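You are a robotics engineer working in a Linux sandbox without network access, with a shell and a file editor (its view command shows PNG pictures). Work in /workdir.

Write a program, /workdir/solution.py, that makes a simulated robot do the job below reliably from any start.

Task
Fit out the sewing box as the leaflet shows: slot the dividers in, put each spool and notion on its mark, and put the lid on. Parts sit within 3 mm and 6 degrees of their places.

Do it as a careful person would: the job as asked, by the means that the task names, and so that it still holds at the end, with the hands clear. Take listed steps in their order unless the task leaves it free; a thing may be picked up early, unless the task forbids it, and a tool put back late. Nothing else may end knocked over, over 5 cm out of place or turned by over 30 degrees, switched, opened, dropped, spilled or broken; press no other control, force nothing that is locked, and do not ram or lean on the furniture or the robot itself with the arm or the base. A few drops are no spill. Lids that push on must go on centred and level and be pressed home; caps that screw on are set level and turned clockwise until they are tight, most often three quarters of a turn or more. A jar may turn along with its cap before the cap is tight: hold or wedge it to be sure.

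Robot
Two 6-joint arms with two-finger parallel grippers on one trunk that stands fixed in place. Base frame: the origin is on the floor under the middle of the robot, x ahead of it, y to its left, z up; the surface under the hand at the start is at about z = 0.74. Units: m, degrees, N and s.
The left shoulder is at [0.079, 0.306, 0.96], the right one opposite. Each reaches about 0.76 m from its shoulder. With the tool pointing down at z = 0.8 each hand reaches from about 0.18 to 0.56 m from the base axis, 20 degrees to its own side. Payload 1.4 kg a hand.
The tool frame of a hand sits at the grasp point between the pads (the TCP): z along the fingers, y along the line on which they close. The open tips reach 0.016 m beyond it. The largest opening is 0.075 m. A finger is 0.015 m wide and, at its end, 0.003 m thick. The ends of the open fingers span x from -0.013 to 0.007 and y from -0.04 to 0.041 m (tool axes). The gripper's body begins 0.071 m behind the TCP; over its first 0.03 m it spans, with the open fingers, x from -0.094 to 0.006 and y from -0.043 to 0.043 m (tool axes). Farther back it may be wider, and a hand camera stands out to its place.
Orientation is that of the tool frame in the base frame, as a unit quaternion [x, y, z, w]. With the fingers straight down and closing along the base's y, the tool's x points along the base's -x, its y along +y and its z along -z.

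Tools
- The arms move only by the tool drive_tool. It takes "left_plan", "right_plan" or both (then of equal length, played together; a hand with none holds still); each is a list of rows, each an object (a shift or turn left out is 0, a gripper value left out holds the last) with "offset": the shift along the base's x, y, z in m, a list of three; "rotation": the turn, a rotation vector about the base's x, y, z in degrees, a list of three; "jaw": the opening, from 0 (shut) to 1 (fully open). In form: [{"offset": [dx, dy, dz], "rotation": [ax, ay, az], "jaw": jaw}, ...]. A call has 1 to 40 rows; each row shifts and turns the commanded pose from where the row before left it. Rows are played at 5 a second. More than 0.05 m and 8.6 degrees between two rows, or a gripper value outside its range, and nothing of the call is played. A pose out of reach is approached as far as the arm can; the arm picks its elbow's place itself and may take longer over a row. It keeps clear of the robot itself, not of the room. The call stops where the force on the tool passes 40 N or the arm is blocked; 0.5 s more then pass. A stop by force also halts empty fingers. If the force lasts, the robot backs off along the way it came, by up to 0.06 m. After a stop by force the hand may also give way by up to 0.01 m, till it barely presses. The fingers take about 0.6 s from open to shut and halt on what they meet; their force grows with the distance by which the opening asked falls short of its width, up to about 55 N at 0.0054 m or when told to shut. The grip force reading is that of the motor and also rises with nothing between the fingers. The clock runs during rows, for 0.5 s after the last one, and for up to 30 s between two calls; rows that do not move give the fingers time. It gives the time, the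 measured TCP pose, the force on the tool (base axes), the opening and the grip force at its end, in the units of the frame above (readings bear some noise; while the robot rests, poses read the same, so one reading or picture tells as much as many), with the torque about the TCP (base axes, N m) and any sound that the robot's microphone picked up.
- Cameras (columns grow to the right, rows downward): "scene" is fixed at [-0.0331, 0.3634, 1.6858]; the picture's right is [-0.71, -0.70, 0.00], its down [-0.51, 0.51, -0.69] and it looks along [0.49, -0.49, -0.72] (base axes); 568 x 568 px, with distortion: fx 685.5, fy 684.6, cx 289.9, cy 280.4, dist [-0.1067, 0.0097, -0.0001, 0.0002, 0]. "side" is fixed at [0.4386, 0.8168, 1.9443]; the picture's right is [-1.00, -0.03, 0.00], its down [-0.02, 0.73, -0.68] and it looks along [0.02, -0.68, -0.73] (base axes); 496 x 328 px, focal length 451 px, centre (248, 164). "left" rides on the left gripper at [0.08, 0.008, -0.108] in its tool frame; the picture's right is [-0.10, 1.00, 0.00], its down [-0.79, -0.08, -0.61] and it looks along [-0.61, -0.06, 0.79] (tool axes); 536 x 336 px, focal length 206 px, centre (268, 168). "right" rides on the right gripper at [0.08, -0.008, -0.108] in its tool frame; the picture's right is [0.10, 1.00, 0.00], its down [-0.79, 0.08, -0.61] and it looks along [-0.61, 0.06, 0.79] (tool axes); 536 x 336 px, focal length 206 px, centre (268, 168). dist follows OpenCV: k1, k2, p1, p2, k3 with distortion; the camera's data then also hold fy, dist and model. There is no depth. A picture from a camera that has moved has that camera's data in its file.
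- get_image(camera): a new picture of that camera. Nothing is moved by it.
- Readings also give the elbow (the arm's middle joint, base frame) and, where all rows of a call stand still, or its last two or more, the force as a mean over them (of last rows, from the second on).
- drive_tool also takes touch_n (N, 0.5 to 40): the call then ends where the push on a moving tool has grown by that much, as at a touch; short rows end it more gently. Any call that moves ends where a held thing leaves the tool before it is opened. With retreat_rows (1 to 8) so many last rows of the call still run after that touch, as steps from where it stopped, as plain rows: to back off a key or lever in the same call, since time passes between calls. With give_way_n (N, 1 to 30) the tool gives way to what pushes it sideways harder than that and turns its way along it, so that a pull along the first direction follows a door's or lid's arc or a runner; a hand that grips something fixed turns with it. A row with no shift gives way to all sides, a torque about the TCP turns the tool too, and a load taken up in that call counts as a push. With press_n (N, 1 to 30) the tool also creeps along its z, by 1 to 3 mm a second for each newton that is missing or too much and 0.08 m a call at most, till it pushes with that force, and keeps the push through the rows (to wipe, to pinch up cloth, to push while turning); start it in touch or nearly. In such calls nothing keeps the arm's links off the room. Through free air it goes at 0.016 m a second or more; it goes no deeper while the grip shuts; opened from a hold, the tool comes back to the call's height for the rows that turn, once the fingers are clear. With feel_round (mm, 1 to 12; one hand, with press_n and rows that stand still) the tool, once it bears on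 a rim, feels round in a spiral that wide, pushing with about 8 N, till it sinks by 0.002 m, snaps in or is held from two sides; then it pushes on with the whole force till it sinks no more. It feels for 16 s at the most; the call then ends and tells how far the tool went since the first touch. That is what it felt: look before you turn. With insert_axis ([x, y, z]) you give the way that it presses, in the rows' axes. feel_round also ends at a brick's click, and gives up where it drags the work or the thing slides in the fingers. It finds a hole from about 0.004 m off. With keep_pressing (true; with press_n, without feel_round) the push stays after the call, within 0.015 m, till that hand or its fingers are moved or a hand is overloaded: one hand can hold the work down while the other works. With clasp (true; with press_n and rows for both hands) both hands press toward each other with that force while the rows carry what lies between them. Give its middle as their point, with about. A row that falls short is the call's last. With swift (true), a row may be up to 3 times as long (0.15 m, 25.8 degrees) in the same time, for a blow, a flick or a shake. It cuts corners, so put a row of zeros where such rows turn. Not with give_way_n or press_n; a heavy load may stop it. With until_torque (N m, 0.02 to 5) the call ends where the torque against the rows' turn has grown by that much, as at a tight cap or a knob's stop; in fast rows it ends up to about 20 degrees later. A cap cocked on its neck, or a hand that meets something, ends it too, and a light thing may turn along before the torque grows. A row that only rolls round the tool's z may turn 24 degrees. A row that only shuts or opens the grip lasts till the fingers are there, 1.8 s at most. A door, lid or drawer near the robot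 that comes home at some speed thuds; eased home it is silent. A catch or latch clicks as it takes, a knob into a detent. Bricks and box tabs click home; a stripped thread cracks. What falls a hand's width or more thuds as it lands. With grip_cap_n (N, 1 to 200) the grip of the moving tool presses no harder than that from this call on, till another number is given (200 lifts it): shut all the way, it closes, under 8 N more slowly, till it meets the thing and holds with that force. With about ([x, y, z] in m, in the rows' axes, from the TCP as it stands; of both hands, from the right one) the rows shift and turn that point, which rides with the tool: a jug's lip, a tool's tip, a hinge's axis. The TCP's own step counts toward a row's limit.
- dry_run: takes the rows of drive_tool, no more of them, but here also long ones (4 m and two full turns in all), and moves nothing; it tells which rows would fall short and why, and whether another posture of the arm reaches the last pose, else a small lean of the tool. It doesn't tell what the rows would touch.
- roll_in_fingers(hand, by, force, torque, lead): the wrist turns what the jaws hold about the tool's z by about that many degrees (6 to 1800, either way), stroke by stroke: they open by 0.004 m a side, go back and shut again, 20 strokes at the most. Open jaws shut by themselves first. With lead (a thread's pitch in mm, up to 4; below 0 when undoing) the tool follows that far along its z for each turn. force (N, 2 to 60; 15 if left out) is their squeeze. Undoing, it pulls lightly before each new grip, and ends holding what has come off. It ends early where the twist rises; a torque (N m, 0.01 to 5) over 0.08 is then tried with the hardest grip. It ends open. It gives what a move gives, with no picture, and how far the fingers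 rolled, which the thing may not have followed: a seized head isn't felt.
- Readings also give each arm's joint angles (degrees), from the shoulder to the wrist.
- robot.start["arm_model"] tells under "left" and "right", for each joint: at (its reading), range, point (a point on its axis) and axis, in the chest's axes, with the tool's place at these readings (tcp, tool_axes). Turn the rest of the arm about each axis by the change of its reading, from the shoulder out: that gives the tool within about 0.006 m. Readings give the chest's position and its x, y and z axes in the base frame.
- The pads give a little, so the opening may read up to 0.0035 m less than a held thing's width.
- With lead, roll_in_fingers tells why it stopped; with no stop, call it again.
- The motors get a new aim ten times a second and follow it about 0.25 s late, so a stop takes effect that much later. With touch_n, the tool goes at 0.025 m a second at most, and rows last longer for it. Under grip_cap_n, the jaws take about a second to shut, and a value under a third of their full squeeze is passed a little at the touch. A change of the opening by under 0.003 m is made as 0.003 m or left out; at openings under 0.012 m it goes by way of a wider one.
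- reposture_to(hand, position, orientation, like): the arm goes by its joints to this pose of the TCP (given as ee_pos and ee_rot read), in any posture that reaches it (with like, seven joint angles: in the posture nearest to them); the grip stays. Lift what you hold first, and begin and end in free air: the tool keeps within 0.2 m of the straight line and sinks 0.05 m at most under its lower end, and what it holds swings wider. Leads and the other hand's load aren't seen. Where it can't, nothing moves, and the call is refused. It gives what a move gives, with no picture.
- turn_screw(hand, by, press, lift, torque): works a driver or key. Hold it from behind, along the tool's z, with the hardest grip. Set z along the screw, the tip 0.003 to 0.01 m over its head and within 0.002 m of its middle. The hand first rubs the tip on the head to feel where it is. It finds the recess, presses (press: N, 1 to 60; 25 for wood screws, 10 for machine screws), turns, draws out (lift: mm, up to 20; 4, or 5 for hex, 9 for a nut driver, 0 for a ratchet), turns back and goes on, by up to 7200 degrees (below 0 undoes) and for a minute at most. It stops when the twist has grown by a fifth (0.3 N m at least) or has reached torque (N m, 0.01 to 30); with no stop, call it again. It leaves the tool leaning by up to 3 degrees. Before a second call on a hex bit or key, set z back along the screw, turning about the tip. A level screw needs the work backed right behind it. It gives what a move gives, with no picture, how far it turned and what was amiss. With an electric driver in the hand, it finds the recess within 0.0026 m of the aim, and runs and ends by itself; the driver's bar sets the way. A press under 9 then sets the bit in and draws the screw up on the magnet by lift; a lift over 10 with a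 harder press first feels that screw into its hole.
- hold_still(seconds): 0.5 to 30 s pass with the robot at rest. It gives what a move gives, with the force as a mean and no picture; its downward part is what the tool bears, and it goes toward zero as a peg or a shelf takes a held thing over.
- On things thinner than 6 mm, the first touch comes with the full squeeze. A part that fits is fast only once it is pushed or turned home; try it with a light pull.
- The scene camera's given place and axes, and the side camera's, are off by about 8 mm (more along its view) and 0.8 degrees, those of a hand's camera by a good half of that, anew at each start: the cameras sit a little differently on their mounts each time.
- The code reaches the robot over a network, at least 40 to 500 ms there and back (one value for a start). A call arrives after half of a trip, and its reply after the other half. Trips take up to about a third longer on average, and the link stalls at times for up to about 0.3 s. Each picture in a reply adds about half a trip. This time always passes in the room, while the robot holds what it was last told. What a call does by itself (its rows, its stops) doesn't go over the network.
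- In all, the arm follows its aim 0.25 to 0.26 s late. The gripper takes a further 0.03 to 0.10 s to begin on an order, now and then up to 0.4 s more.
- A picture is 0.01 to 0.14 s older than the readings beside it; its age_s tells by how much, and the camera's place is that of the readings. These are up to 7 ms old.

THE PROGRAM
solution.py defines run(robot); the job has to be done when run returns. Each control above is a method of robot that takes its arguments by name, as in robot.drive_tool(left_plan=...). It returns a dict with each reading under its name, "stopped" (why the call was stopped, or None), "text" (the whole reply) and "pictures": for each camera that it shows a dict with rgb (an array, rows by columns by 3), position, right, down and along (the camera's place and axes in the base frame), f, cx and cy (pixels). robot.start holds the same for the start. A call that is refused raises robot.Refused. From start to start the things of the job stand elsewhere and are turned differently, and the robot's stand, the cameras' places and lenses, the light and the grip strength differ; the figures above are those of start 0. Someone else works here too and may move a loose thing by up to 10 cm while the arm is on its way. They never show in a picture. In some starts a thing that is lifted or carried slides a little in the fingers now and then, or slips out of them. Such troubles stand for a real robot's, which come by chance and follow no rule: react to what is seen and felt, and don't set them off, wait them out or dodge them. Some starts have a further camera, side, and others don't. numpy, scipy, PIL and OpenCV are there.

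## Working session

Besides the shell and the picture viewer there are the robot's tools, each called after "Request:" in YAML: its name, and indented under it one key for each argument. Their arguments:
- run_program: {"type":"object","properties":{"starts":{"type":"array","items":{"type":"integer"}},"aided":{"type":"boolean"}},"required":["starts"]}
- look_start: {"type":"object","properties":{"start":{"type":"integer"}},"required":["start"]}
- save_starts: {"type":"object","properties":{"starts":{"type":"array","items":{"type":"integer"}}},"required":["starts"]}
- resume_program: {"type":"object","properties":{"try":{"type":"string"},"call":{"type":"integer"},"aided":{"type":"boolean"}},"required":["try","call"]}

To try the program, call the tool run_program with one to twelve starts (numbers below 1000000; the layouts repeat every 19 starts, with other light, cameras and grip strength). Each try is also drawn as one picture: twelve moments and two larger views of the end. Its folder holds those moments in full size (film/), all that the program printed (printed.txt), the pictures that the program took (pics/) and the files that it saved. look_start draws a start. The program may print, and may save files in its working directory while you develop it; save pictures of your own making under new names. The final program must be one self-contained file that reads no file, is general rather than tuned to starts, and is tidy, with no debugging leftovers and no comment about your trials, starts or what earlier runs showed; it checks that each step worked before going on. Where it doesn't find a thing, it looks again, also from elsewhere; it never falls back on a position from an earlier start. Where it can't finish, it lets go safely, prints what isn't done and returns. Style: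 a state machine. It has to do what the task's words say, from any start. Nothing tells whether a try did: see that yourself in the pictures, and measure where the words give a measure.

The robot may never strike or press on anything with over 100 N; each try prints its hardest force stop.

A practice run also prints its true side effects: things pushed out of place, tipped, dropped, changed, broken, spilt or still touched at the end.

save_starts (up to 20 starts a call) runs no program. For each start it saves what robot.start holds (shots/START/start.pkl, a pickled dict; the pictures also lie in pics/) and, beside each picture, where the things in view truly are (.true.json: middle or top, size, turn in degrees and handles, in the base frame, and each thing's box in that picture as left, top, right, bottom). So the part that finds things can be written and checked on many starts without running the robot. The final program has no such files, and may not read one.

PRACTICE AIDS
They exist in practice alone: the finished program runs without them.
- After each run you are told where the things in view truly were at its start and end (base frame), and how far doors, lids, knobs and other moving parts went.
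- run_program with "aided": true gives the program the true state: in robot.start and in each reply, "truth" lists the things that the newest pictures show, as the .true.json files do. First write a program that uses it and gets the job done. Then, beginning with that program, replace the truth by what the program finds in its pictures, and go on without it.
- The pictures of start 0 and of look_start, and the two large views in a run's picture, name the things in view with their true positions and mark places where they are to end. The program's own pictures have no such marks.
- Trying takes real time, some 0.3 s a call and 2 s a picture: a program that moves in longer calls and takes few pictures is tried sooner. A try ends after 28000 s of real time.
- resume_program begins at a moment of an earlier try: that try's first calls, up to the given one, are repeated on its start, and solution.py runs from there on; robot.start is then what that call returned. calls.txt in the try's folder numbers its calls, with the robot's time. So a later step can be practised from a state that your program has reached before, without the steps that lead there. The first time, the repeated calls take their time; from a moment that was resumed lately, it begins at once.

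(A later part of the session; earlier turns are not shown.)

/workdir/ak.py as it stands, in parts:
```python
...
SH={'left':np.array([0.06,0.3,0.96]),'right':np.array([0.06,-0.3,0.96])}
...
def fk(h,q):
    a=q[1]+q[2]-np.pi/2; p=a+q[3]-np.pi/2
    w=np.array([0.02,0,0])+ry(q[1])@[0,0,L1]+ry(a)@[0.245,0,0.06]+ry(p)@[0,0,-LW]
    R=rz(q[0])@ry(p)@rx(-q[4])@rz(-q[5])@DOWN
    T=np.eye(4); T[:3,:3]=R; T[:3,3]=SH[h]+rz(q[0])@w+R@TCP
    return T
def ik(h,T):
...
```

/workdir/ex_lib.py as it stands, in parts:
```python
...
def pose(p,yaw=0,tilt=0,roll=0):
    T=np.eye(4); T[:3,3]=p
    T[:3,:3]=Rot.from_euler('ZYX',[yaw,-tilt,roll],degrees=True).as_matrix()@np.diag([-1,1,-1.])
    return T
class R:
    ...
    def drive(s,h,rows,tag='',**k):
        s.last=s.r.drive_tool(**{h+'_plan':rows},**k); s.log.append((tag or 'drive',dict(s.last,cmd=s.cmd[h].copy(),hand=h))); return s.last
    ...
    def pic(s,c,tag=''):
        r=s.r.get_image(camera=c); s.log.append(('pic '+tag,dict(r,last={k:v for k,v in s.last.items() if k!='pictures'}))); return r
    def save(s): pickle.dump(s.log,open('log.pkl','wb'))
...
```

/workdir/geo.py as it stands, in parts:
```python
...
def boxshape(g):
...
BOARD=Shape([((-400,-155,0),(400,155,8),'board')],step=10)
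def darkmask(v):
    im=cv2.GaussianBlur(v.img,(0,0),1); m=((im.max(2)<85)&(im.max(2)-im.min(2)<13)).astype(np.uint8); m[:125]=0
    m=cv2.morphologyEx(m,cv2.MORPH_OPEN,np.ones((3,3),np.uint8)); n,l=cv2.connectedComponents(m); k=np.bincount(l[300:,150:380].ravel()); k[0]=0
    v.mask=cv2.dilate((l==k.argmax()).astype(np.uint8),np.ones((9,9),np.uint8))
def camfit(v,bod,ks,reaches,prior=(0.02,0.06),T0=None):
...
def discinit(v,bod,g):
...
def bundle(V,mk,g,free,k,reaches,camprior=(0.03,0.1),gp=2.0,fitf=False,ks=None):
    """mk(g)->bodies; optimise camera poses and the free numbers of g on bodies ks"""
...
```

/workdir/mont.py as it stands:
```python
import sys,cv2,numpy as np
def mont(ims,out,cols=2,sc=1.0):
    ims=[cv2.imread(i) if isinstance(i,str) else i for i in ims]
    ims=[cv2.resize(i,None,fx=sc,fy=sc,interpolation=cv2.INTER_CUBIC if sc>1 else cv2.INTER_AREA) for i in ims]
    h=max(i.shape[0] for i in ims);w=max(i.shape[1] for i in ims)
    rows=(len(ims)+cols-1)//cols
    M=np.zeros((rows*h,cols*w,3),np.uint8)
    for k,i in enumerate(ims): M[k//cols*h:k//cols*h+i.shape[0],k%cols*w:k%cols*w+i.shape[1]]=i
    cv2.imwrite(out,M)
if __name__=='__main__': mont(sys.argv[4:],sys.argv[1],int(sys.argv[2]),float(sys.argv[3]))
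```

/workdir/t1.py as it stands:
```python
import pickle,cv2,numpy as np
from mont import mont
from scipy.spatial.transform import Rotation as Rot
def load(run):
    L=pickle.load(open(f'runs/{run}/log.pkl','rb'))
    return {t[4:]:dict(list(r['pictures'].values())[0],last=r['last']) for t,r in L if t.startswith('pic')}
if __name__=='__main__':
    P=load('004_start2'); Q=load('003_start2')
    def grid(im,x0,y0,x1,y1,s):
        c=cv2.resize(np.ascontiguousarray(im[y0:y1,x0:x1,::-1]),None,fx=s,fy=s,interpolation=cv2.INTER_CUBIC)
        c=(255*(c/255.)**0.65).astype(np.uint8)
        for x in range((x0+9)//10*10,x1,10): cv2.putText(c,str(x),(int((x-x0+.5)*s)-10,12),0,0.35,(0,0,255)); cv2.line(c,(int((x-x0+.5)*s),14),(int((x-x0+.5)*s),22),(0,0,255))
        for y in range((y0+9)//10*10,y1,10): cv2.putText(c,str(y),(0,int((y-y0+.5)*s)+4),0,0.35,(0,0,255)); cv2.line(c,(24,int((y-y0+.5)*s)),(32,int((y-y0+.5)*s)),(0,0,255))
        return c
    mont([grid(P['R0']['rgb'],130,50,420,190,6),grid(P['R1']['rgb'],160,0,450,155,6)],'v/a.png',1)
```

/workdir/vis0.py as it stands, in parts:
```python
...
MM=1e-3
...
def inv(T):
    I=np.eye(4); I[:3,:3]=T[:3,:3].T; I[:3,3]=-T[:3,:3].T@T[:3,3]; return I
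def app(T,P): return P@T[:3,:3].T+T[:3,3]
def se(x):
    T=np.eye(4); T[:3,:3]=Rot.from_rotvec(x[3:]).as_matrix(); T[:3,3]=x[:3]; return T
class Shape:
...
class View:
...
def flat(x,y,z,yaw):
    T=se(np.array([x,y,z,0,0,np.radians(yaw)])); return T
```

View /workdir/v/a.png

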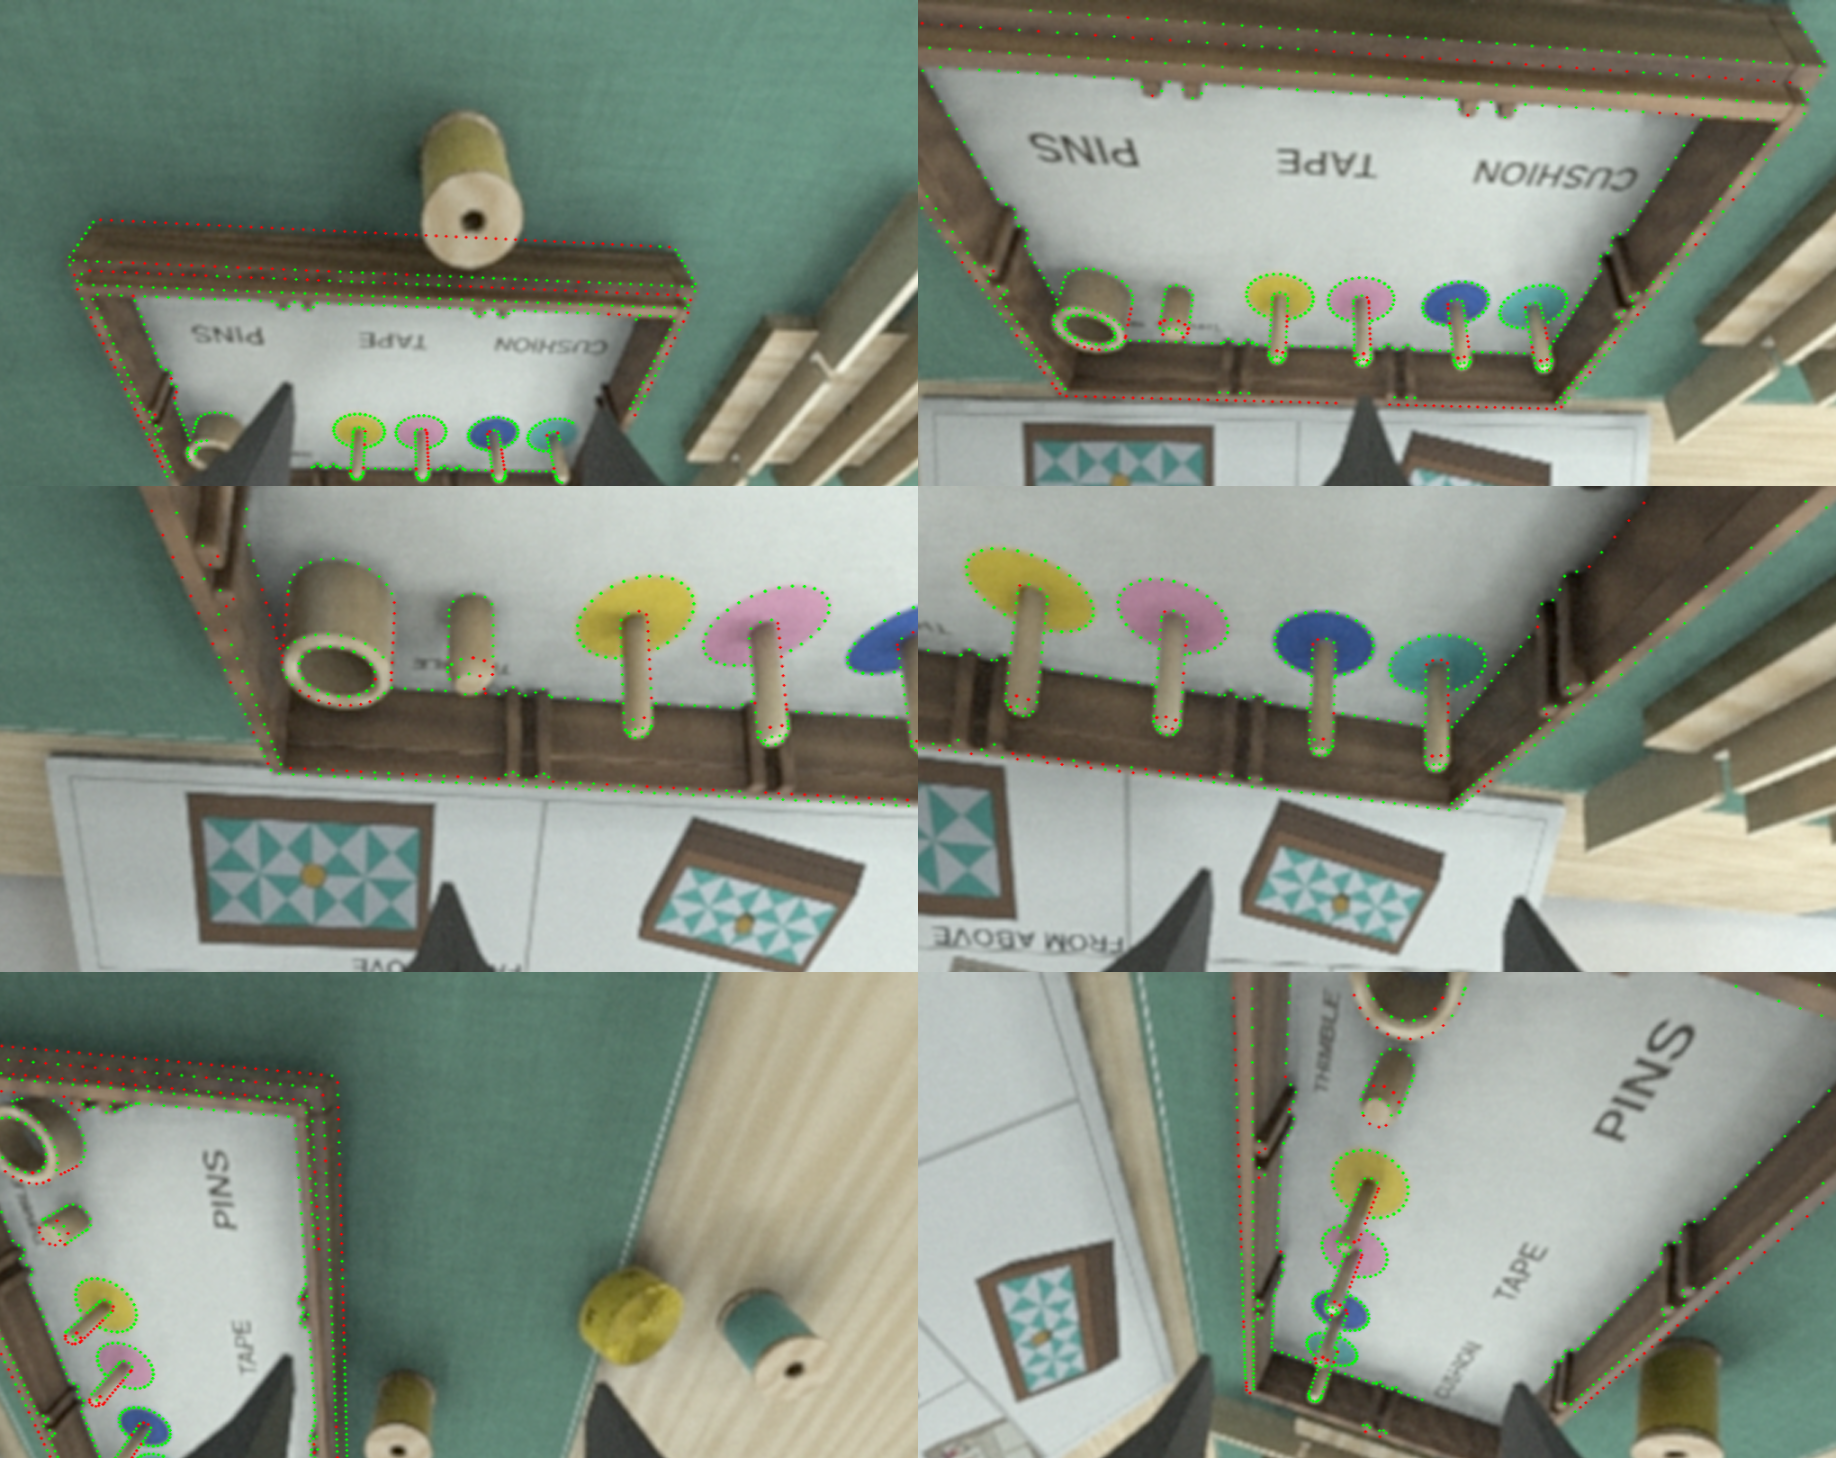

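```bash
cd /workdir; sed -n '1,/^if __name__/p' ak.py | head -n -1 > k1.py; cat k1.py ex_common.py > ex_lib.py; cat >> ex_lib.py <<'E'
LO=np.radians([-100,-60,33,-84,-80,-112]); HI=np.radians([100,100,165,84,80,112])
def okq(q): return q is not None and (q>LO).all() and (q<HI).all()
def mkrows(Ts): return [{'offset':(b[:3,3]-a[:3,3]).tolist(),'rotation':Rot.from_matrix(b[:3,:3]@a[:3,:3].T).as_rotvec(degrees=True).tolist()} for a,b in zip(Ts,Ts[1:])]
class R2(R):
    def jgo(s,h,T,jaw=None,tag='',hold=1,line=False,v=0.035,quiet=False,**k):
        C=s.cmd[h]; q0=ik(h,C); q1=ik(h,T)
        if q1 is None: print(tag,'unreachable'); return None
        w=Rot.from_matrix(T[:3,:3]@C[:3,:3].T).as_rotvec()
        def at(a):
            if not line: return fk(h,q0+(q1-q0)*a)
            M=np.eye(4); M[:3,3]=C[:3,3]*(1-a)+a*T[:3,3]; M[:3,:3]=Rot.from_rotvec(w*a).as_matrix()@C[:3,:3]; return M
        for n in range(1,41-hold):
            rows=mkrows([at((1-np.cos(np.pi*i/n))/2) for i in range(n+1)])
            if max(np.linalg.norm(r['offset']) for r in rows)<v and max(np.linalg.norm(r['rotation']) for r in rows)<8.4: break
        if jaw is not None: rows[0]['jaw']=jaw
        s.cmd[h]=T.copy(); r=s.drive(h,rows+[{'offset':[0,0,0]}]*hold,tag,**k); M=s.T(h)
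        if not quiet: print(tag,h,'cmd',T[:3,3],'err',((M[:3,3]-T[:3,3])*1e3).round(1),'dq',np.degrees(ik(h,M)-q1).round(2),'F',r[h+'_force'],'w',r[h+'_grip_width'],r['stopped'] or '','OUT' if 'out of reach' in r['text'] else '')
        if r['stopped']: s.cmd[h]=M
        return r
E
cat ex_lib.py > solution.py; cat >> solution.py <<'E'
def run(robot):
    r=R2(robot); rng=np.random.default_rng(1)
    box=np.array([t['centre'] for t in robot.start['truth'] if t['name']=='sewing box'][0])
    for h,o,sg in (('right','left',1),('left','right',-1)):
        r.jgo(o,pose([0.25,0.4*sg,0.95]),quiet=True); n=0
        while n<26:
            p=np.array([rng.uniform(.28,.62),box[1]+rng.uniform(-.25,.25),rng.uniform(.855,.95)])
            T=pose(p,rng.uniform(-100,100),rng.uniform(-15,35),rng.uniform(-12,12))
            if not okq(ik(h,T)) or p[1]*sg>0.1: continue
            cam=T[:3,3]+T[:3,:3]@[.08,0,-.108]; d=T[:3,:3].T@(box-cam); z=d@[-.61,0,.79]; u=d[1]/z; v=d@[-.79,0,-.61]/z
            if z<.1 or abs(u)>.7 or v>.1 or v<-.5 or cam[2]<.88: continue
            r.jgo(h,T,tag=str(n),jaw=0,hold=6,quiet=True); r.pic(h,h[0]+str(n)); n+=1
            if n in (5,15):
                q=ik(h,T)
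                for j,d in enumerate((1,-1)):
                    r.jgo(h,fk(h,q+d*np.radians([3,-2,-2,-3,3,3])),hold=2,quiet=True); r.jgo(h,T,hold=6,tag='back'); r.pic(h,h[0]+str(n)+'b%d'%j)
        r.jgo(h,pose([0.3,-0.3*sg,0.95]),quiet=True)
    r.save()
E
```

```text
(no output)
```

Request:
run_program:
  starts: [9,2]
  aided: true

```text
start 9: the program ran to its end; ended at 309 s after 132 calls; force stops 0; side effects: none; picture: runs/005_start9/film.png
truly, at the start (base frame, m): sewing box middle [0.588, -0.028, 0.766], turned -90.0 degrees; long divider middle [0.588, 0.16, 0.766], turned 0.0 degrees; short divider middle [0.588, 0.202, 0.766], turned 0.0 degrees; short divider middle [0.588, 0.244, 0.766], turned 0.0 degrees; teal wooden spool middle [0.362, 0.144, 0.762], turned 100.0 degrees; blue wooden spool middle [0.393, 0.036, 0.77], turned -57.0 degrees; pink wooden spool middle [0.471, 0.072, 0.77], turned -28.0 degrees; yellow wooden spool middle [0.476, 0.321, 0.77], turned 168.0 degrees; brass thimble middle [0.475, 0.011, 0.76], turned 158.0 degrees; needle case middle [0.482, -0.192, 0.771], turned -113.0 degrees; red pincushion middle [0.37, 0.297, 0.765], turned 54.0 degrees; rolled measuring tape middle [0.273, 0.082, 0.749], turned 141.0 degrees; safety pin tin middle [0.363, -0.061, 0.761], turned 118.0 degrees; sewing box lid middle [0.581, -0.389, 0.776], turned 20.0 degrees; divider holder middle [0.588, 0.202, 0.754], turned -90.0 degrees; green project board middle [0.548, -0.028, 0.744], turned -90.0 degrees
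truly, at the end (base frame, m): sewing box middle [0.588, -0.028, 0.766], turned -90.0 degrees; long divider middle [0.588, 0.16, 0.766], turned 0.0 degrees; short divider middle [0.588, 0.202, 0.766], turned 0.0 degrees; short divider middle [0.588, 0.244, 0.766], turned 0.0 degrees; teal wooden spool middle [0.362, 0.144, 0.762], turned 100.0 degrees; blue wooden spool middle [0.393, 0.036, 0.77], turned -57.0 degrees; pink wooden spool middle [0.471, 0.072, 0.77], turned -28.0 degrees; yellow wooden spool middle [0.476, 0.321, 0.77], turned 168.0 degrees; brass thimble middle [0.475, 0.011, 0.76], turned 158.0 degrees; needle case middle [0.482, -0.192, 0.771], turned -113.0 degrees; red pincushion middle [0.37, 0.297, 0.765], turned 54.0 degrees; rolled measuring tape middle [0.273, 0.082, 0.749], turned 141.0 degrees; safety pin tin middle [0.363, -0.061, 0.761], turned 118.0 degrees; sewing box lid middle [0.581, -0.389, 0.776], turned 20.0 degrees; divider holder middle [0.588, 0.202, 0.754], turned -90.0 degrees
back right cmd [ 0.3732 -0.2745  0.9163] err [3.  0.6 1.7] dq [ 0.14  0.35 -0.65  0.02  0.15  0.15] F [-0.6, -0.6, 0.8] w 0.0  
back right cmd [ 0.3732 -0.2745  0.9163] err [-3.2  1.7 -0.8] dq [ 0.39 -0.42  0.53  0.08  0.18  0.38] F [-1.1, 1.0, 0.4] w 0.0  
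back right cmd [ 0.406  -0.1146  0.9231] err [ 1.  -0.8  3.4] dq [-0.08 -0.24 -0.41  0.42  0.26  0.26] F [-0.2, -0.9, 0.0] w 0.0  
back right cmd [ 0.406  -0.1146  0.9231] err [-1.7 -0.1 -2.4] dq [ 0.04  0.58 -0.33  0.68 -0.12  0.18] F [-0.7, -1.4, -0.8] w 0.0  
back left cmd [ 0.4906 -0.056   0.861 ] err [ 1.7 -1.1  4.8] dq [-0.   -0.68  0.45 -0.72 -0.01  0.3 ] F [-0.6, 0.4, -0.7] w 0.0  
back left cmd [ 0.4906 -0.056   0.861 ] err [ 0.1  2.2 -2.8] dq [ 0.09 -0.08  0.71 -0.44 -0.29  0.02] F [0.8, -0.1, 0.4] w 0.0  
back left cmd [0.3028 0.0217 0.8978] err [1.3 0.2 1.2] dq [ 0.31 -0.17  0.03 -0.19  0.39  0.37] F [0.1, 0.0, 0.6] w 0.0  
back left cmd [0.3028 0.0217 0.8978] err [-0.4  1.2 -1.3] dq [-0.04  0.08  0.08  0.18 -0.27  0.05] F [-0.6, 0.3, -1.1] w 0.0

start 2: the program ran to its end; ended at 271 s after 132 calls; force stops 0; side effects: none; picture: runs/005_start2/film.png
truly, at the start (base frame, m): sewing box middle [0.588, -0.128, 0.766], turned -90.0 degrees; long divider middle [0.588, 0.06, 0.766], turned 0.0 degrees; short divider middle [0.588, 0.102, 0.766], turned 0.0 degrees; short divider middle [0.588, 0.144, 0.766], turned 0.0 degrees; teal wooden spool middle [0.329, -0.16, 0.762], turned 108.0 degrees; blue wooden spool middle [0.344, 0.256, 0.762], turned 148.0 degrees; pink wooden spool middle [0.481, 0.259, 0.77], turned 70.0 degrees; yellow wooden spool middle [0.484, -0.106, 0.77], turned -110.0 degrees; brass thimble middle [0.456, -0.339, 0.76], turned -2.0 degrees; needle case middle [0.486, 0.105, 0.771], turned -145.0 degrees; red pincushion middle [0.414, 0.157, 0.769], turned 30.0 degrees; rolled measuring tape middle [0.389, -0.162, 0.757], turned 152.0 degrees; safety pin tin middle [0.407, -0.342, 0.769], turned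 -118.0 degrees; sewing box lid middle [0.626, -0.499, 0.775], turned -175.0 degrees; green project board middle [0.548, -0.128, 0.744], turned -90.0 degrees; caddy middle [0.46, 0.656, 0.771], turned -90.0 degrees
truly, at the end (base frame, m): sewing box middle [0.588, -0.128, 0.766], turned -90.0 degrees; long divider middle [0.588, 0.06, 0.766], turned 0.0 degrees; short divider middle [0.588, 0.102, 0.766], turned 0.0 degrees; short divider middle [0.588, 0.144, 0.766], turned 0.0 degrees; teal wooden spool middle [0.329, -0.16, 0.762], turned 108.0 degrees; blue wooden spool middle [0.344, 0.256, 0.762], turned 148.0 degrees; pink wooden spool middle [0.481, 0.259, 0.77], turned 70.0 degrees; yellow wooden spool middle [0.484, -0.106, 0.77], turned -110.0 degrees; brass thimble middle [0.456, -0.339, 0.76], turned -2.0 degrees; needle case middle [0.486, 0.105, 0.771], turned -145.0 degrees; red pincushion middle [0.414, 0.157, 0.769], turned 30.0 degrees; rolled measuring tape middle [0.389, -0.162, 0.757], turned 152.0 degrees; safety pin tin middle [0.407, -0.342, 0.769], turned -118.0 degrees; sewing box lid middle [0.626, -0.499, 0.775], turned -175.0 degrees; divider holder middle [0.588, 0.102, 0.754], turned -90.0 degrees
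back right cmd [ 0.3732 -0.3745  0.9163] err [-0.6  0.2  2. ] dq [-0.05 -0.55  0.19  0.02 -0.11 -0.12] F [-0.6, 0.4, 0.7] w 0.0  
back right cmd [ 0.3732 -0.3745  0.9163] err [-2.2  1.1 -0.8] dq [-0.13 -0.08  0.22  0.33 -0.38 -0.15] F [0.2, -0.3, -0.6] w 0.0  
back right cmd [0.4407 0.022  0.9161] err [-0.2  0.2  3. ] dq [ 0.16 -0.77  0.8  -0.66  0.4   0.15] F [-0.1, 0.6, 0.6] w 0.0  
back right cmd [0.4407 0.022  0.9161] err [-1.4 -0.7 -3.5] dq [ 0.02  0.12  0.49 -0.19 -0.22 -0.46] F [0.8, 0.2, -1.2] w 0.0  
back left cmd [ 0.4345 -0.0775  0.8643] err [ 1.7 -1.6  6. ] dq [ 0.05 -0.59 -0.03 -0.31  0.19  0.2 ] F [-0.3, -0.6, -0.2] w 0.0  
back left cmd [ 0.4345 -0.0775  0.8643] err [-1.4  1.4 -3.8] dq [-0.07  0.57 -0.43  0.82 -0.23 -0.12] F [-0.2, 0.9, -0.6] w 0.0  
back left cmd [0.3608 0.0235 0.9039] err [ 0.5 -0.3  2.4] dq [ 0.14 -0.24 -0.23  0.17  0.29  0.15] F [0.4, 0.2, -0.2] w 0.0  
back left cmd [0.3608 0.0235 0.9039] err [-0.9  0.4 -1.5] dq [-0.2   0.35 -0.16  0.39 -0.37 -0.15] F [-0.1, -0.1, -0.4] w 0.0
```

```bash
cd /workdir; export OMP_NUM_THREADS=1 OPENBLAS_NUM_THREADS=1; cat > t4.py <<'E'
from geo import *
from ak import *
from t1 import load
from mont import mont
import pickle,sys
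from scipy.optimize import least_squares
np.set_printoptions(precision=2,suppress=True,linewidth=170)
_,g=pickle.load(open('v/V2.pkl','rb'))
run=sys.argv[1]; y={'005_start9':-.028,'005_start2':-.128}[run]
P=load(run); TB=flat(.588,y,.748,-90); bod=[(boxshape(g),TB),(BOARD,flat(.548,y,.74,-90))]
def mount(h):
    s=1 if h=='left' else -1
    M=np.eye(4); M[:3,:3]=Rot.from_matrix(np.array([[-.1*s,1,0],[-.79,-.08*s,-.61],[-.61,-.06*s,.79]]).T).as_matrix(); M[:3,3]=[.08,.008*s,-.108]; return M
out={}
for h in ('right','left'):
    rng=np.random.default_rng(0); x=np.zeros(12); data=[]
    def pred(x,q): return fk(h,q+x[:6])@mount(h)@se(x[6:12])
    for k in [k for k in P if k[0]==h[0]]:
        v=View(P[k]); darkmask(v); q=ik(h,v.T0@inv(mount(h))); v.T=pred(x,q)
        if len(data)<4: discinit(v,bod,g)
        T=v.T.copy(); best=(-1,); c=np.eye(4); c[:3,3]=app(TB,np.array([-.03,.036,.004]))
        for i in range(10 if len(data)<4 else 3):
            v.T=c@se(np.r_[rng.normal(0,.002,3),rng.normal(0,.04,3)]*(i>0))@inv(c)@T
            Ss,s,n=camfit(v,bod,[0,1],[10,7,5,3])
            if s*n>best[0]: best=(s*n,v.T.copy())
        v.T=best[1]; Ss,s,n=camfit(v,bod,[0,1],[3,2,2]); v.q=q; v.s=s; v.h=h; out[k]=v
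        E=inv(pred(x,q))@v.T
        print(k,round(s,2),n,'pred err',E[:3,3]*1e3,Rot.from_matrix(E[:3,:3]).as_rotvec(degrees=True))
        if s>.5: data.append(v)
        def f(x):
            r=[]
            for v in data:
                E=inv(pred(x,v.q))@v.T; r+=list(E[:3,3]/.002)+list(Rot.from_matrix(E[:3,:3]).as_rotvec()/.006)
            return np.r_[r,x/np.r_[[.04]*6,[.005]*3,[.01]*3]]
        x=least_squares(f,x,loss='soft_l1').x
    print(h,np.degrees(x[:6]),x[6:9]*1e3,np.degrees(x[9:]))
pickle.dump(out,open(f'v/{run}.pkl','wb'))
E
python3 t4.py 005_start9 > v/o1.txt & python3 t4.py 005_start2 > v/o2.txt; wait; cat v/o1.txt; grep -E '^(right|left)' v/o2.txt; awk '{printf "%s ",$2}' v/o2.txt
```

```text
r0 0.69 1088 pred err [ 1.71 -6.57  2.58] [-1.48 -0.   -0.92]
r1 0.79 550 pred err [ 3.16 10.04 -6.18] [ 1.62 -0.62 -0.98]
r2 0.77 942 pred err [ 0.33 -0.34  4.61] [ 0.15 -0.33  0.06]
r3 0.71 832 pred err [ 2.3   4.77 -0.41] [-0.76 -0.45  0.28]
r4 0.61 291 pred err [ 1.79  9.12 -5.42] [ 0.56 -0.04  0.36]
r5b0 0.66 426 pred err [ 1.7  -4.37  0.37] [-0.8  -0.3  -0.38]
r5b1 0.59 298 pred err [ 2.99  0.16 -0.32] [-0.35 -0.52 -0.19]
r5 0.61 806 pred err [ 0.27 -3.87  5.91] [ 0.36 -0.06 -0.47]
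r6 0.72 1032 pred err [ 2.06 -4.24 -1.94] [-0.23  0.14 -0.06]
r7 0.74 1066 pred err [-2.49  0.78  4.54] [0.19 0.05 0.09]
r8 0.68 640 pred err [-3.46 -3.59  3.32] [-0.82  0.19  0.04]
r9 0.68 1039 pred err [-1.89  2.26  3.02] [ 0.33 -0.02  0.08]
r10 0.74 985 pred err [-2.25  0.42 -0.33] [-0.24  0.24  0.08]
r11 0.72 774 pred err [-1.1   0.62  1.49] [0.45 0.28 0.11]
r12 0.7 825 pred err [ 2.91 -2.61  2.28] [-0.56 -0.22 -0.83]
r13 0.75 770 pred err [ 5.69  1.1  -0.46] [-0.06 -0.64 -0.52]
r14 0.67 1194 pred err [-0.49 -0.66  0.26] [0.33 0.16 0.04]
r15b0 0.67 1195 pred err [-0.4  -0.83  0.51] [0.26 0.2  0.03]
r15b1 0.67 1194 pred err [-0.93 -0.45  1.58] [ 0.24 -0.01  0.14]
r15 0.71 700 pred err [ 4.11 -2.63 -0.82] [-0.29 -0.66 -0.2 ]
r16 0.77 1204 pred err [-1.61 -3.28  4.81] [ 0.13 -0.27 -0.59]
r17 0.77 911 pred err [-1.27 -0.28  0.01] [-0.    0.4   0.06]
r18 0.66 512 pred err [ 1.85 -4.18  3.79] [-0.31 -0.32 -0.31]
r19 0.63 601 pred err [ 3.23 -3.01  3.54] [-0.24  0.01 -0.65]
r20 0.71 1060 pred err [ 0.6  -1.19 -2.66] [-0.02  0.13  0.08]
r21 0.79 1118 pred err [-1.45  2.19  2.02] [ 0.   -0.09 -0.41]
r22 0.77 1011 pred err [-1.79  1.72  2.72] [ 0.06 -0.05 -0.63]
r23 0.68 1191 pred err [-1.19  0.11  1.2 ] [0.35 0.02 0.25]
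r24 0.73 1172 pred err [-0.99  0.75 -0.08] [ 0.18  0.19 -0.2 ]
r25 0.79 773 pred err [-5.26  2.16 -5.47] [-0.43  0.79  0.74]
right [ 1.17  0.09  0.18 -0.68  2.49  0.37] [1.97 1.86 0.45] [ 0.64 -0.39 -0.33]
l0 0.77 1015 pred err [5.74 2.6  0.08] [-2.31 -1.49  1.52]
l1 0.77 1092 pred err [5.37 0.37 1.19] [ 0.4  -0.73 -0.67]
l2 0.73 1081 pred err [-1.01 -0.4  -2.07] [-0.08  0.1   0.25]
l3 0.74 556 pred err [-3.28  7.61 -6.69] [ 0.22  0.5  -0.47]
l4 0.73 1136 pred err [-0.31 -4.49  0.39] [-0.01 -0.07  0.06]
l5b0 0.73 1121 pred err [-0.24 -3.28  0.6 ] [-0.01 -0.14  0.05]
l5b1 0.76 1095 pred err [-0.89 -3.2   0.15] [-0.04 -0.16  0.11]
l5 0.75 529 pred err [ 4.47 -1.65 -1.2 ] [-0.04 -0.6  -0.63]
l6 0.77 821 pred err [-1.58  3.37  0.18] [-0.45  0.05  0.34]
l7 0.73 1079 pred err [-2.93 -1.29  0.61] [-0.45  0.43 -0.02]
l8 0.77 1042 pred err [-2.2   0.68  1.5 ] [ 0.17 -0.08  0.24]
l9 0.71 869 pred err [ 1.94 -3.82 -1.57] [-0.13 -0.62 -0.24]
l10 0.81 904 pred err [-1.72 -2.61  1.53] [-0.45 -0.1  -0.24]
l11 0.76 1077 pred err [ 3.27 -2.36  1.08] [-0.1  -0.32 -0.49]
l12 0.74 857 pred err [ 2.17 -1.17 -0.71] [-0.03  0.   -0.08]
l13 0.75 1031 pred err [-3.17  0.34  2.78] [ 0.17 -0.04 -0.04]
l14 0.74 959 pred err [-5.03  3.58  0.29] [-0.18  0.19  0.64]
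l15b0 0.74 959 pred err [-4.17  2.91  0.19] [-0.22  0.12  0.53]
l15b1 0.75 954 pred err [-5.73  2.97 -0.23] [-0.1   0.08  0.57]
l15 0.77 837 pred err [ 1.76 -0.97 -0.93] [-0.27 -0.11 -0.1 ]
l16 0.74 1020 pred err [ 1.62 -6.63 -1.27] [-0.84 -0.22 -0.58]
l17 0.76 904 pred err [ 3.51 -1.7   0.3 ] [ 0.3   0.16 -0.09]
l18 0.71 800 pred err [ 1.54  0.11 -0.64] [-0.12 -0.35 -0.33]
l19 0.76 955 pred err [-4.15  8.09 -2.25] [ 0.12  0.32 -0.  ]
l20 0.75 780 pred err [ 1.65  5.27 -1.14] [-0.03 -0.14 -0.26]
l21 0.72 819 pred err [-4.79  5.87 -0.44] [-0.26  0.62  0.67]
l22 0.77 1084 pred err [-0.92 -0.32  1.29] [0.12 0.11 0.31]
l23 0.75 955 pred err [ 0.58  0.12 -1.69] [-0.21 -0.46 -0.37]
l24 0.74 720 pred err [ 1.86  4.33 -3.15] [ 0.13 -0.44 -0.57]
l25 0.78 841 pred err [-0.46 -4.77  2.08] [-0.14  0.31  0.24]
left [ 0.33 -1.56  1.97 -1.93  2.26  1.83] [2.93 2.22 0.34] [ 0.3  -0.11 -0.06]
right [ 0.06 -3.05  5.26 -9.02  0.22  1.34] [ -0.12  -1.14 -12.84] [-0.13 -0.24 -0.07]
0.62 0.6 0.67 0.6 0.57 0.58 0.59 0.09 0.59 0.61 0.49 0.21 0.39 0.19 0.59 0.65 0.12 0.11 0.09 0.56 0.65 0.58 0.62 0.62 0.61 0.63 0.14 0.62 0.29 0.29 [ 0.57 0.64 Traceback (most recent call last):
  File "/workdir/t4.py", line 20, in <module>
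    if len(data)<4: discinit(v,bod,g)
                    ~~~~~~~~^^^^^^^^^
  File "/workdir/geo.py", line 47, in discinit
    f(least_squares(f,np.zeros(6),loss='cauchy').x)
      ~~~~~~~~~~~~~^^^^^^^^^^^^^^^^^^^^^^^^^^^^^
    return func(*args, **kwargs)
    vector_fun = VectorFunction(
        fun_wrapped,
    ...<6 lines>...
        workers=workers
    )
    self._update_fun()
    ~~~~~~~~~~~~~~~~^^
    self.f = self.fun_wrapped(xp_copy(self.x))
             ~~~~~~~~~~~~~~~~^^^^^^^^^^^^^^^^^
    return np.atleast_1d(self.fun(x))
                         ~~~~~~~~^^^
    return self.f(x, *self.args, **self.kwargs)
           ~~~~~~^^^^^^^^^^^^^^^^^^^^^^^^^^^^^^
  File "/workdir/geo.py", line 46, in f
    v.T=T@se(x); return np.r_[(v.project(A)-B).ravel()/2,x/np.repeat([.012,.05],3)]
                               ~~~~~~~~~^^^
  File "/workdir/vis0.py", line 78, in project
    def project(s,P): return s.pix(app(inv(s.T),P))
                                   ~~~^^^^^^^^^^^^
  File "/workdir/vis0.py", line 10, in app
    def app(T,P): return P@T[:3,:3].T+T[:3,3]
                         ~^~~~~~~~~~~
ValueError: matmul: Input operand 1 has a mismatch in its core dimension 0, with gufunc signature (n?,k),(k,m?)->(n?,m?) (size 3 is different from 0)
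```

```bash
cd /workdir; export OMP_NUM_THREADS=1 OPENBLAS_NUM_THREADS=1; cat > t5.py <<'E'
from geo import *
from ak import *
import pickle,sys
from scipy.optimize import least_squares
np.set_printoptions(precision=2,suppress=True,linewidth=170)
def mount(h):
    s=1 if h=='left' else -1
    M=np.eye(4); M[:3,:3]=Rot.from_matrix(np.array([[-.1*s,1,0],[-.79,-.08*s,-.61],[-.61,-.06*s,.79]]).T).as_matrix(); M[:3,3]=[.08,.008*s,-.108]; return M
def grav(h,q):
    """lever arms of the hand's weight at each joint"""
    T=fk(h,q); c=app(T,np.array([-.04,0,-.11])); G=[]
    for i in range(6):
        d=np.zeros(6); d[i]=1e-5; G.append(-(app(fk(h,q+d),np.array([-.04,0,-.11]))[2]-c[2])/1e-5)
    return np.array(G)
V=pickle.load(open('v/005_start9.pkl','rb')); B=np.array([.588,-.028,.77])
for h in ('right','left'):
  D=[v for v in V.values() if v.h==h and v.s>.55]
  for v in D: v.G=grav(h,v.q)
  qm=np.mean([v.q for v in D],0)
  for name in ('off','off+base','off+grav','off+gain','off+sin','off+grav+gain','off+grav+sign','off+grav+base','off+grav+base+gain','off+grav+base+sin','off+grav+base+sign'):
    def pred(x,v):
        dq=x[:6].copy()
        if 'grav' in name: dq+=x[12:18]*v.G/.3
        if 'gain' in name: dq+=x[18:24]*(v.q-qm)
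        if 'sin' in name: dq+=x[18:24]*np.sin(v.q)+x[36:42]*np.cos(v.q)
        if 'sign' in name: dq+=x[24:30]*np.tanh(v.G/.01)
        T=fk(h,v.q+dq)@mount(h)@se(x[6:12])
        if 'base' in name:
            S=np.eye(4);S[:3,3]=SH[h]; T=S@se(x[30:36])@inv(S)@T
        return T
    def res(x):
        r=[]
        for v in D:
            E=pred(x,v)@inv(v.T); r.append(np.r_[(app(E,B)-B)*1e3,Rot.from_matrix(E[:3,:3]).as_rotvec(degrees=True)])
        return np.array(r)
    f=lambda x:np.r_[(res(x)/[1,1,1,.3,.3,.3]).ravel(),x/np.r_[[.06]*6,[.005]*3,[.01]*3,[.06]*18,[.01]*3,[.03]*3,[.06]*6]]
    x=least_squares(f,np.zeros(42),loss='soft_l1').x; r=res(x)
    print(h,name.ljust(20),'rms',r.std(0),'off',np.degrees(x[:6]),'m',x[6:9]*1e3,np.degrees(x[9:12]))
    print('      ',*[f'{n} {np.degrees(x[a:a+6])}' for n,a in (('grav',12),('gain',18),('sin',18),('sign',24),('sin',36)) if n in name],(x[30:33]*1e3,np.degrees(x[33:36])) if 'base' in name else '')
E
python3 t5.py
```

```text
right off                  rms [1.39 1.4  2.   0.31 0.4  0.22] off [ 0.9   0.18 -0.2  -0.35  2.14  0.05] m [2.35 0.74 0.5 ] [ 0.54 -0.44 -0.44]
       
right off+base             rms [1.18 1.47 1.37 0.26 0.38 0.22] off [ 0.22  1.73 -0.2  -1.13  1.91 -0.38] m [1.32 0.71 1.87] [ 0.75 -0.27 -0.28]
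       (array([-5.79,  3.67,  3.95]), array([ 0.02, -1.07,  0.06]))
right off+grav             rms [1.52 1.32 1.44 0.28 0.43 0.22] off [ 0.86 -0.83  0.65 -0.48  2.08  0.02] m [2.5  0.33 1.47] [ 0.62 -0.47 -0.47]
       grav [-0.    0.58 -0.7   1.23 -0.33  0.14] 
right off+gain             rms [1.1  1.44 1.34 0.29 0.43 0.22] off [ 0.87  0.03 -0.59  0.16  2.07  0.03] m [ 2.8  -0.89  1.83] [ 0.57 -0.5  -0.5 ]
       gain [-0.27  1.11  0.65  0.17 -0.12  0.03] 
right off+sin              rms [1.09 1.31 1.37 0.28 0.44 0.22] off [-1.4  -0.52 -0.14 -0.13  1.15  0.09] m [ 2.86 -0.77  2.  ] [ 0.57 -0.5  -0.5 ]
       sin [ 0.85  1.39 -0.48  0.42 -0.1   0.09] sin [ 2.19  0.05 -0.81 -0.05  0.97 -0.11] 
right off+grav+gain        rms [1.03 1.41 1.3  0.3  0.44 0.22] off [ 0.86 -0.53 -0.72  0.08  2.05  0.04] m [ 2.89 -1.18  2.3 ] [ 0.54 -0.52 -0.52]
       grav [0.   0.41 0.12 1.8  0.1  0.07] gain [-0.24  1.07  0.91  0.79 -0.22  0.02] 
right off+grav+sign        rms [1.51 1.25 1.44 0.29 0.44 0.21] off [ 0.86 -0.45  0.39 -0.22  2.06  0.01] m [2.53 0.17 1.65] [ 0.6  -0.49 -0.48]
       grav [-0.    0.62 -0.87  2.2  -2.39  0.03] sign [-0.   -0.45  0.39 -0.33  0.16  0.81] 
right off+grav+base        rms [1.17 1.48 1.26 0.24 0.39 0.22] off [ 0.25  0.33  0.32 -0.93  1.89 -0.34] m [1.55 0.46 1.98] [ 0.7  -0.31 -0.32]
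       grav [ 0.    0.49 -0.07  0.51  1.4   0.24] (array([-3.27,  4.52,  2.02]), array([-0.03, -0.97,  0.06]))
right off+grav+base+gain   rms [0.94 1.43 1.13 0.24 0.4  0.22] off [ 0.34  0.35 -0.96 -0.09  1.9  -0.25] m [ 1.9  -0.61  2.98] [ 0.66 -0.37 -0.37]
       grav [-0.    0.76  0.09  1.42 -0.22  0.23] gain [-0.15  0.58  0.87  0.75 -0.44  0.04] (array([-4.2 ,  3.06,  0.29]), array([ 0.04, -1.06,  0.08]))
right off+grav+base+sin    rms [0.95 1.29 1.18 0.24 0.39 0.21] off [-1.44  0.59 -2.11  0.14  1.12 -0.25] m [ 2.01 -1.24  3.7 ] [ 0.63 -0.36 -0.37]
       grav [-0.   -0.2   1.73  1.08 -0.22  0.24] sin [ 0.93  1.71 -0.19  0.21 -0.58  0.12] sin [ 2.08  0.45 -0.99 -1.02  0.82  0.01] (array([-4.36,  2.93,  2.31]), array([ 0.06, -1.07, -0.34]))
right off+grav+base+sign   rms [1.13 1.37 1.29 0.24 0.4  0.21] off [ 0.25  0.16  0.21 -0.61  1.87 -0.33] m [1.57 0.2  2.23] [ 0.67 -0.32 -0.33]
       grav [ 0.    0.55 -0.15  1.6  -1.74  0.03] sign [-0.    0.16  0.21 -0.43  0.24  1.06] (array([-3.14,  4.63,  2.23]), array([-0.01, -1.07,  0.06]))
left off                  rms [1.   1.48 2.57 0.43 0.36 0.19] off [ 0.52 -0.68  1.09 -1.55  2.71  2.08] m [ 2.26  3.29 -2.96] [-0.11  0.06  0.04]
       
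left off+base             rms [0.99 1.14 0.85 0.23 0.31 0.22] off [ 0.75  1.66  0.21 -2.46  2.96  2.21] m [3.36 4.46 0.35] [ 0.43 -0.17 -0.16]
       (array([-10.42,   1.89,   4.83]), array([-0.14, -1.23,  0.18]))
left off+grav             rms [1.21 1.24 1.09 0.33 0.33 0.17] off [ 0.52 -3.67  3.55 -1.83  2.64  2.04] m [2.2  1.33 1.12] [0.09 0.02 0.  ]
       grav [-0.    1.36 -1.7   1.78  3.99  0.09] 
left off+gain             rms [1.17 1.13 1.09 0.33 0.34 0.18] off [ 0.54 -1.98  1.79 -1.23  2.66  2.07] m [2.07 0.23 2.34] [ 0.05 -0.   -0.01]
       gain [ 0.29  1.29  0.13 -0.33 -0.67  0.06] 
left off+sin              rms [1.1  1.15 1.12 0.33 0.34 0.17] off [-0.73 -2.24  1.98 -1.59  2.52  1.87] m [2.16 0.01 2.51] [0.06 0.02 0.  ]
       sin [-0.46  1.27 -0.2   0.03 -0.65 -0.03] sin [ 1.26 -0.46 -0.14  0.57  0.13  0.25] 
left off+grav+gain        rms [1.07 1.15 1.07 0.34 0.33 0.17] off [ 0.52 -2.29  2.34 -1.65  2.66  2.05] m [2.19 0.43 2.4 ] [0.03 0.01 0.  ]
       grav [ 0.    0.22 -0.52  2.89 -0.    0.15] gain [ 0.29  1.3   0.36  0.39 -0.71  0.04] 
left off+grav+sign        rms [1.24 1.22 1.1  0.33 0.32 0.17] off [ 0.52 -1.86  1.84 -1.83  2.64  2.04] m [2.25 1.14 1.34] [0.08 0.02 0.  ]
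       grav [ 0.    1.37 -1.84  1.95  1.35  0.02] sign [-0.   -1.86  1.84  0.03  0.18  0.47] 
left off+grav+base        rms [1.03 1.09 0.72 0.15 0.27 0.18] off [ 0.7   0.22  1.18 -2.38  2.93  2.17] m [3.01 0.97 3.67] [ 0.26 -0.14 -0.13]
       grav [-0.    0.52 -0.32  1.56  5.88 -0.05] (array([-8.44,  1.35,  6.5 ]), array([-0.23, -1.32,  0.17]))
left off+grav+base+gain   rms [0.95 1.   0.72 0.15 0.27 0.16] off [ 0.68  0.37  0.91 -2.43  2.94  2.16] m [3.04 0.97 4.25] [ 0.23 -0.13 -0.13]
       grav [ 0.    0.68 -0.59  4.   -0.35  0.03] gain [-0.07  0.29  0.51  0.76 -1.14 -0.06] (array([-9.45,  2.29,  6.42]), array([-0.3 , -1.39,  0.17]))
left off+grav+base+sin    rms [0.85 1.03 0.69 0.16 0.26 0.17] off [-0.28  0.57 -0.12 -2.61  2.21  2.08] m [3.26 0.32 4.84] [ 0.23 -0.13 -0.13]
       grav [-0.   -0.11  0.8   3.51 -0.09  0.01] sin [-0.72  1.32 -0.18  0.73 -1.17 -0.12] sin [ 0.99  0.33 -0.66 -0.47  0.71  0.09] (array([-9.66,  2.21,  7.53]), array([-0.31, -1.4 , -0.07]))
left off+grav+base+sign   rms [1.05 1.08 0.72 0.15 0.27 0.18] off [ 0.7   0.11  0.63 -2.41  2.93  2.17] m [3.08 0.84 3.78] [ 0.26 -0.14 -0.14]
       grav [-0.    0.53 -0.39  1.61  2.7  -0.01] sign [ 0.    0.11  0.63  0.03  0.21 -0.15] (array([-8.41,  1.3 ,  6.6 ]), array([-0.24, -1.34,  0.17]))
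```

```bash
cd /workdir; export OMP_NUM_THREADS=1 OPENBLAS_NUM_THREADS=1; cat > t6.py <<'E'
from geo import *
from mont import mont
import pickle,sys
np.set_printoptions(precision=2,suppress=True,linewidth=170)
gam=float(sys.argv[1])
V2,g=pickle.load(open('v/V2.pkl','rb')); V=pickle.load(open('v/005_start9.pkl','rb'))
V={k:v for k,v in V.items() if v.s>.66 and 'b' not in k}
for v in V.values(): v.T[1,3]-=.1
V.update(V2)
for v in V.values(): v.img=(255*(v.img/255)**gam).astype(np.float32)
g.update(bx=0,by=0,bw=155,bl=400,byaw=0)
mk=lambda g:[(boxshape(g),flat(.588,-.128,.748,-90)),(Shape([((-g['bl'],-g['bw'],0),(g['bl'],g['bw'],8),'board')],step=10),flat(.548+g['bx']*MM,-.128+g['by']*MM,.74,-90+g['byaw']*.1))]
free=[k for k in g if k not in('ox',)]
g,out=bundle(V,mk,g,free,0,[4,4,3,3,3,2,2,2,2,2],ks=[0,1],fitf=len(sys.argv)>2)
pickle.dump((V,g),open(f'v/V3_{gam}.pkl','wb'))
E
python3 t6.py 1 > v/o1.txt & python3 t6.py 2.2 > v/o2.txt; wait; python3 t6.py 1.01 f; cat v/o1.txt v/o2.txt
```

```text
median 0.16990568621894037 f 206.17882029925883 oy=73.29(0.03) ix=105.29(0.02) iy=65.29(0.03) lx=108.70(0.03) ly=68.93(0.03) sh=25.06(0.03) top=32.55(0.04) fl=5.91(0.04) ribx=35.71(0.03) riby=-0.02(0.05) gap=2.67(0.03) ribw=3.45(0.04) ribd=3.60(0.03) ribz=32.49(0.05) py=33.65(0.02) p0=-87.53(0.03) p1=-55.06(0.02) p2=-16.33(0.02) p3=16.24(0.02) pt=56.13(0.03) ps=87.13(0.03) pr=3.02(0.01) pz=35.92(0.05) dr=13.18(0.01) tr=5.28(0.02) tz=25.59(0.07) sr=12.34(0.03) sir=8.62(0.02) sz=24.81(0.05) ty=34.01(0.04) sy=34.14(0.04) bx=-0.79(0.04) by=0.45(0.17) bw=154.53(0.05) bl=398.05(0.20) byaw=0.44(0.10)
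median 0.17040239359246356 f 206.4 oy=73.27(0.03) ix=105.29(0.02) iy=65.27(0.03) lx=108.71(0.03) ly=68.91(0.03) sh=25.04(0.03) top=32.53(0.04) fl=5.91(0.04) ribx=35.71(0.03) riby=-0.01(0.05) gap=2.67(0.03) ribw=3.45(0.04) ribd=3.60(0.03) ribz=32.47(0.05) py=33.64(0.02) p0=-87.52(0.03) p1=-55.05(0.02) p2=-16.32(0.02) p3=16.24(0.02) pt=56.12(0.03) ps=87.12(0.03) pr=3.02(0.01) pz=35.91(0.05) dr=13.18(0.01) tr=5.28(0.02) tz=25.59(0.07) sr=12.34(0.03) sir=8.61(0.02) sz=24.80(0.05) ty=34.01(0.04) sy=34.14(0.04) bx=-0.80(0.04) by=0.49(0.17) bw=154.50(0.05) bl=397.82(0.19) byaw=0.52(0.10)
median 0.13978361732011801 f 206.4 oy=73.07(0.03) ix=105.29(0.02) iy=65.20(0.03) lx=108.83(0.03) ly=68.88(0.03) sh=25.63(0.03) top=33.38(0.04) fl=6.01(0.03) ribx=35.72(0.02) riby=0.09(0.05) gap=2.66(0.03) ribw=3.53(0.04) ribd=3.86(0.02) ribz=33.12(0.05) py=33.95(0.02) p0=-87.53(0.02) p1=-55.04(0.02) p2=-16.25(0.02) p3=16.31(0.02) pt=56.14(0.03) ps=87.04(0.03) pr=2.96(0.01) pz=35.86(0.04) dr=13.54(0.01) tr=5.39(0.02) tz=25.63(0.07) sr=12.20(0.03) sir=8.99(0.02) sz=25.23(0.05) ty=34.14(0.04) sy=34.15(0.04) bx=-0.26(0.04) by=0.11(0.15) bw=154.79(0.05) bl=399.40(0.17) byaw=0.40(0.09)
```

```bash
cd /workdir; cat > t7.py <<'E'
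from t1 import load
from mont import mont
import cv2,numpy as np
P=load('004_start2')
mont([(255*(P[k]['rgb'][:215,:,::-1]/255)**.8).astype(np.uint8) for k in ['R20','R21','R22','R23','L1','L2','L3','L4','L6','L10']],'v/a.png',2,1.75)
E
python3 t7.py
```

```text
(no output)
```

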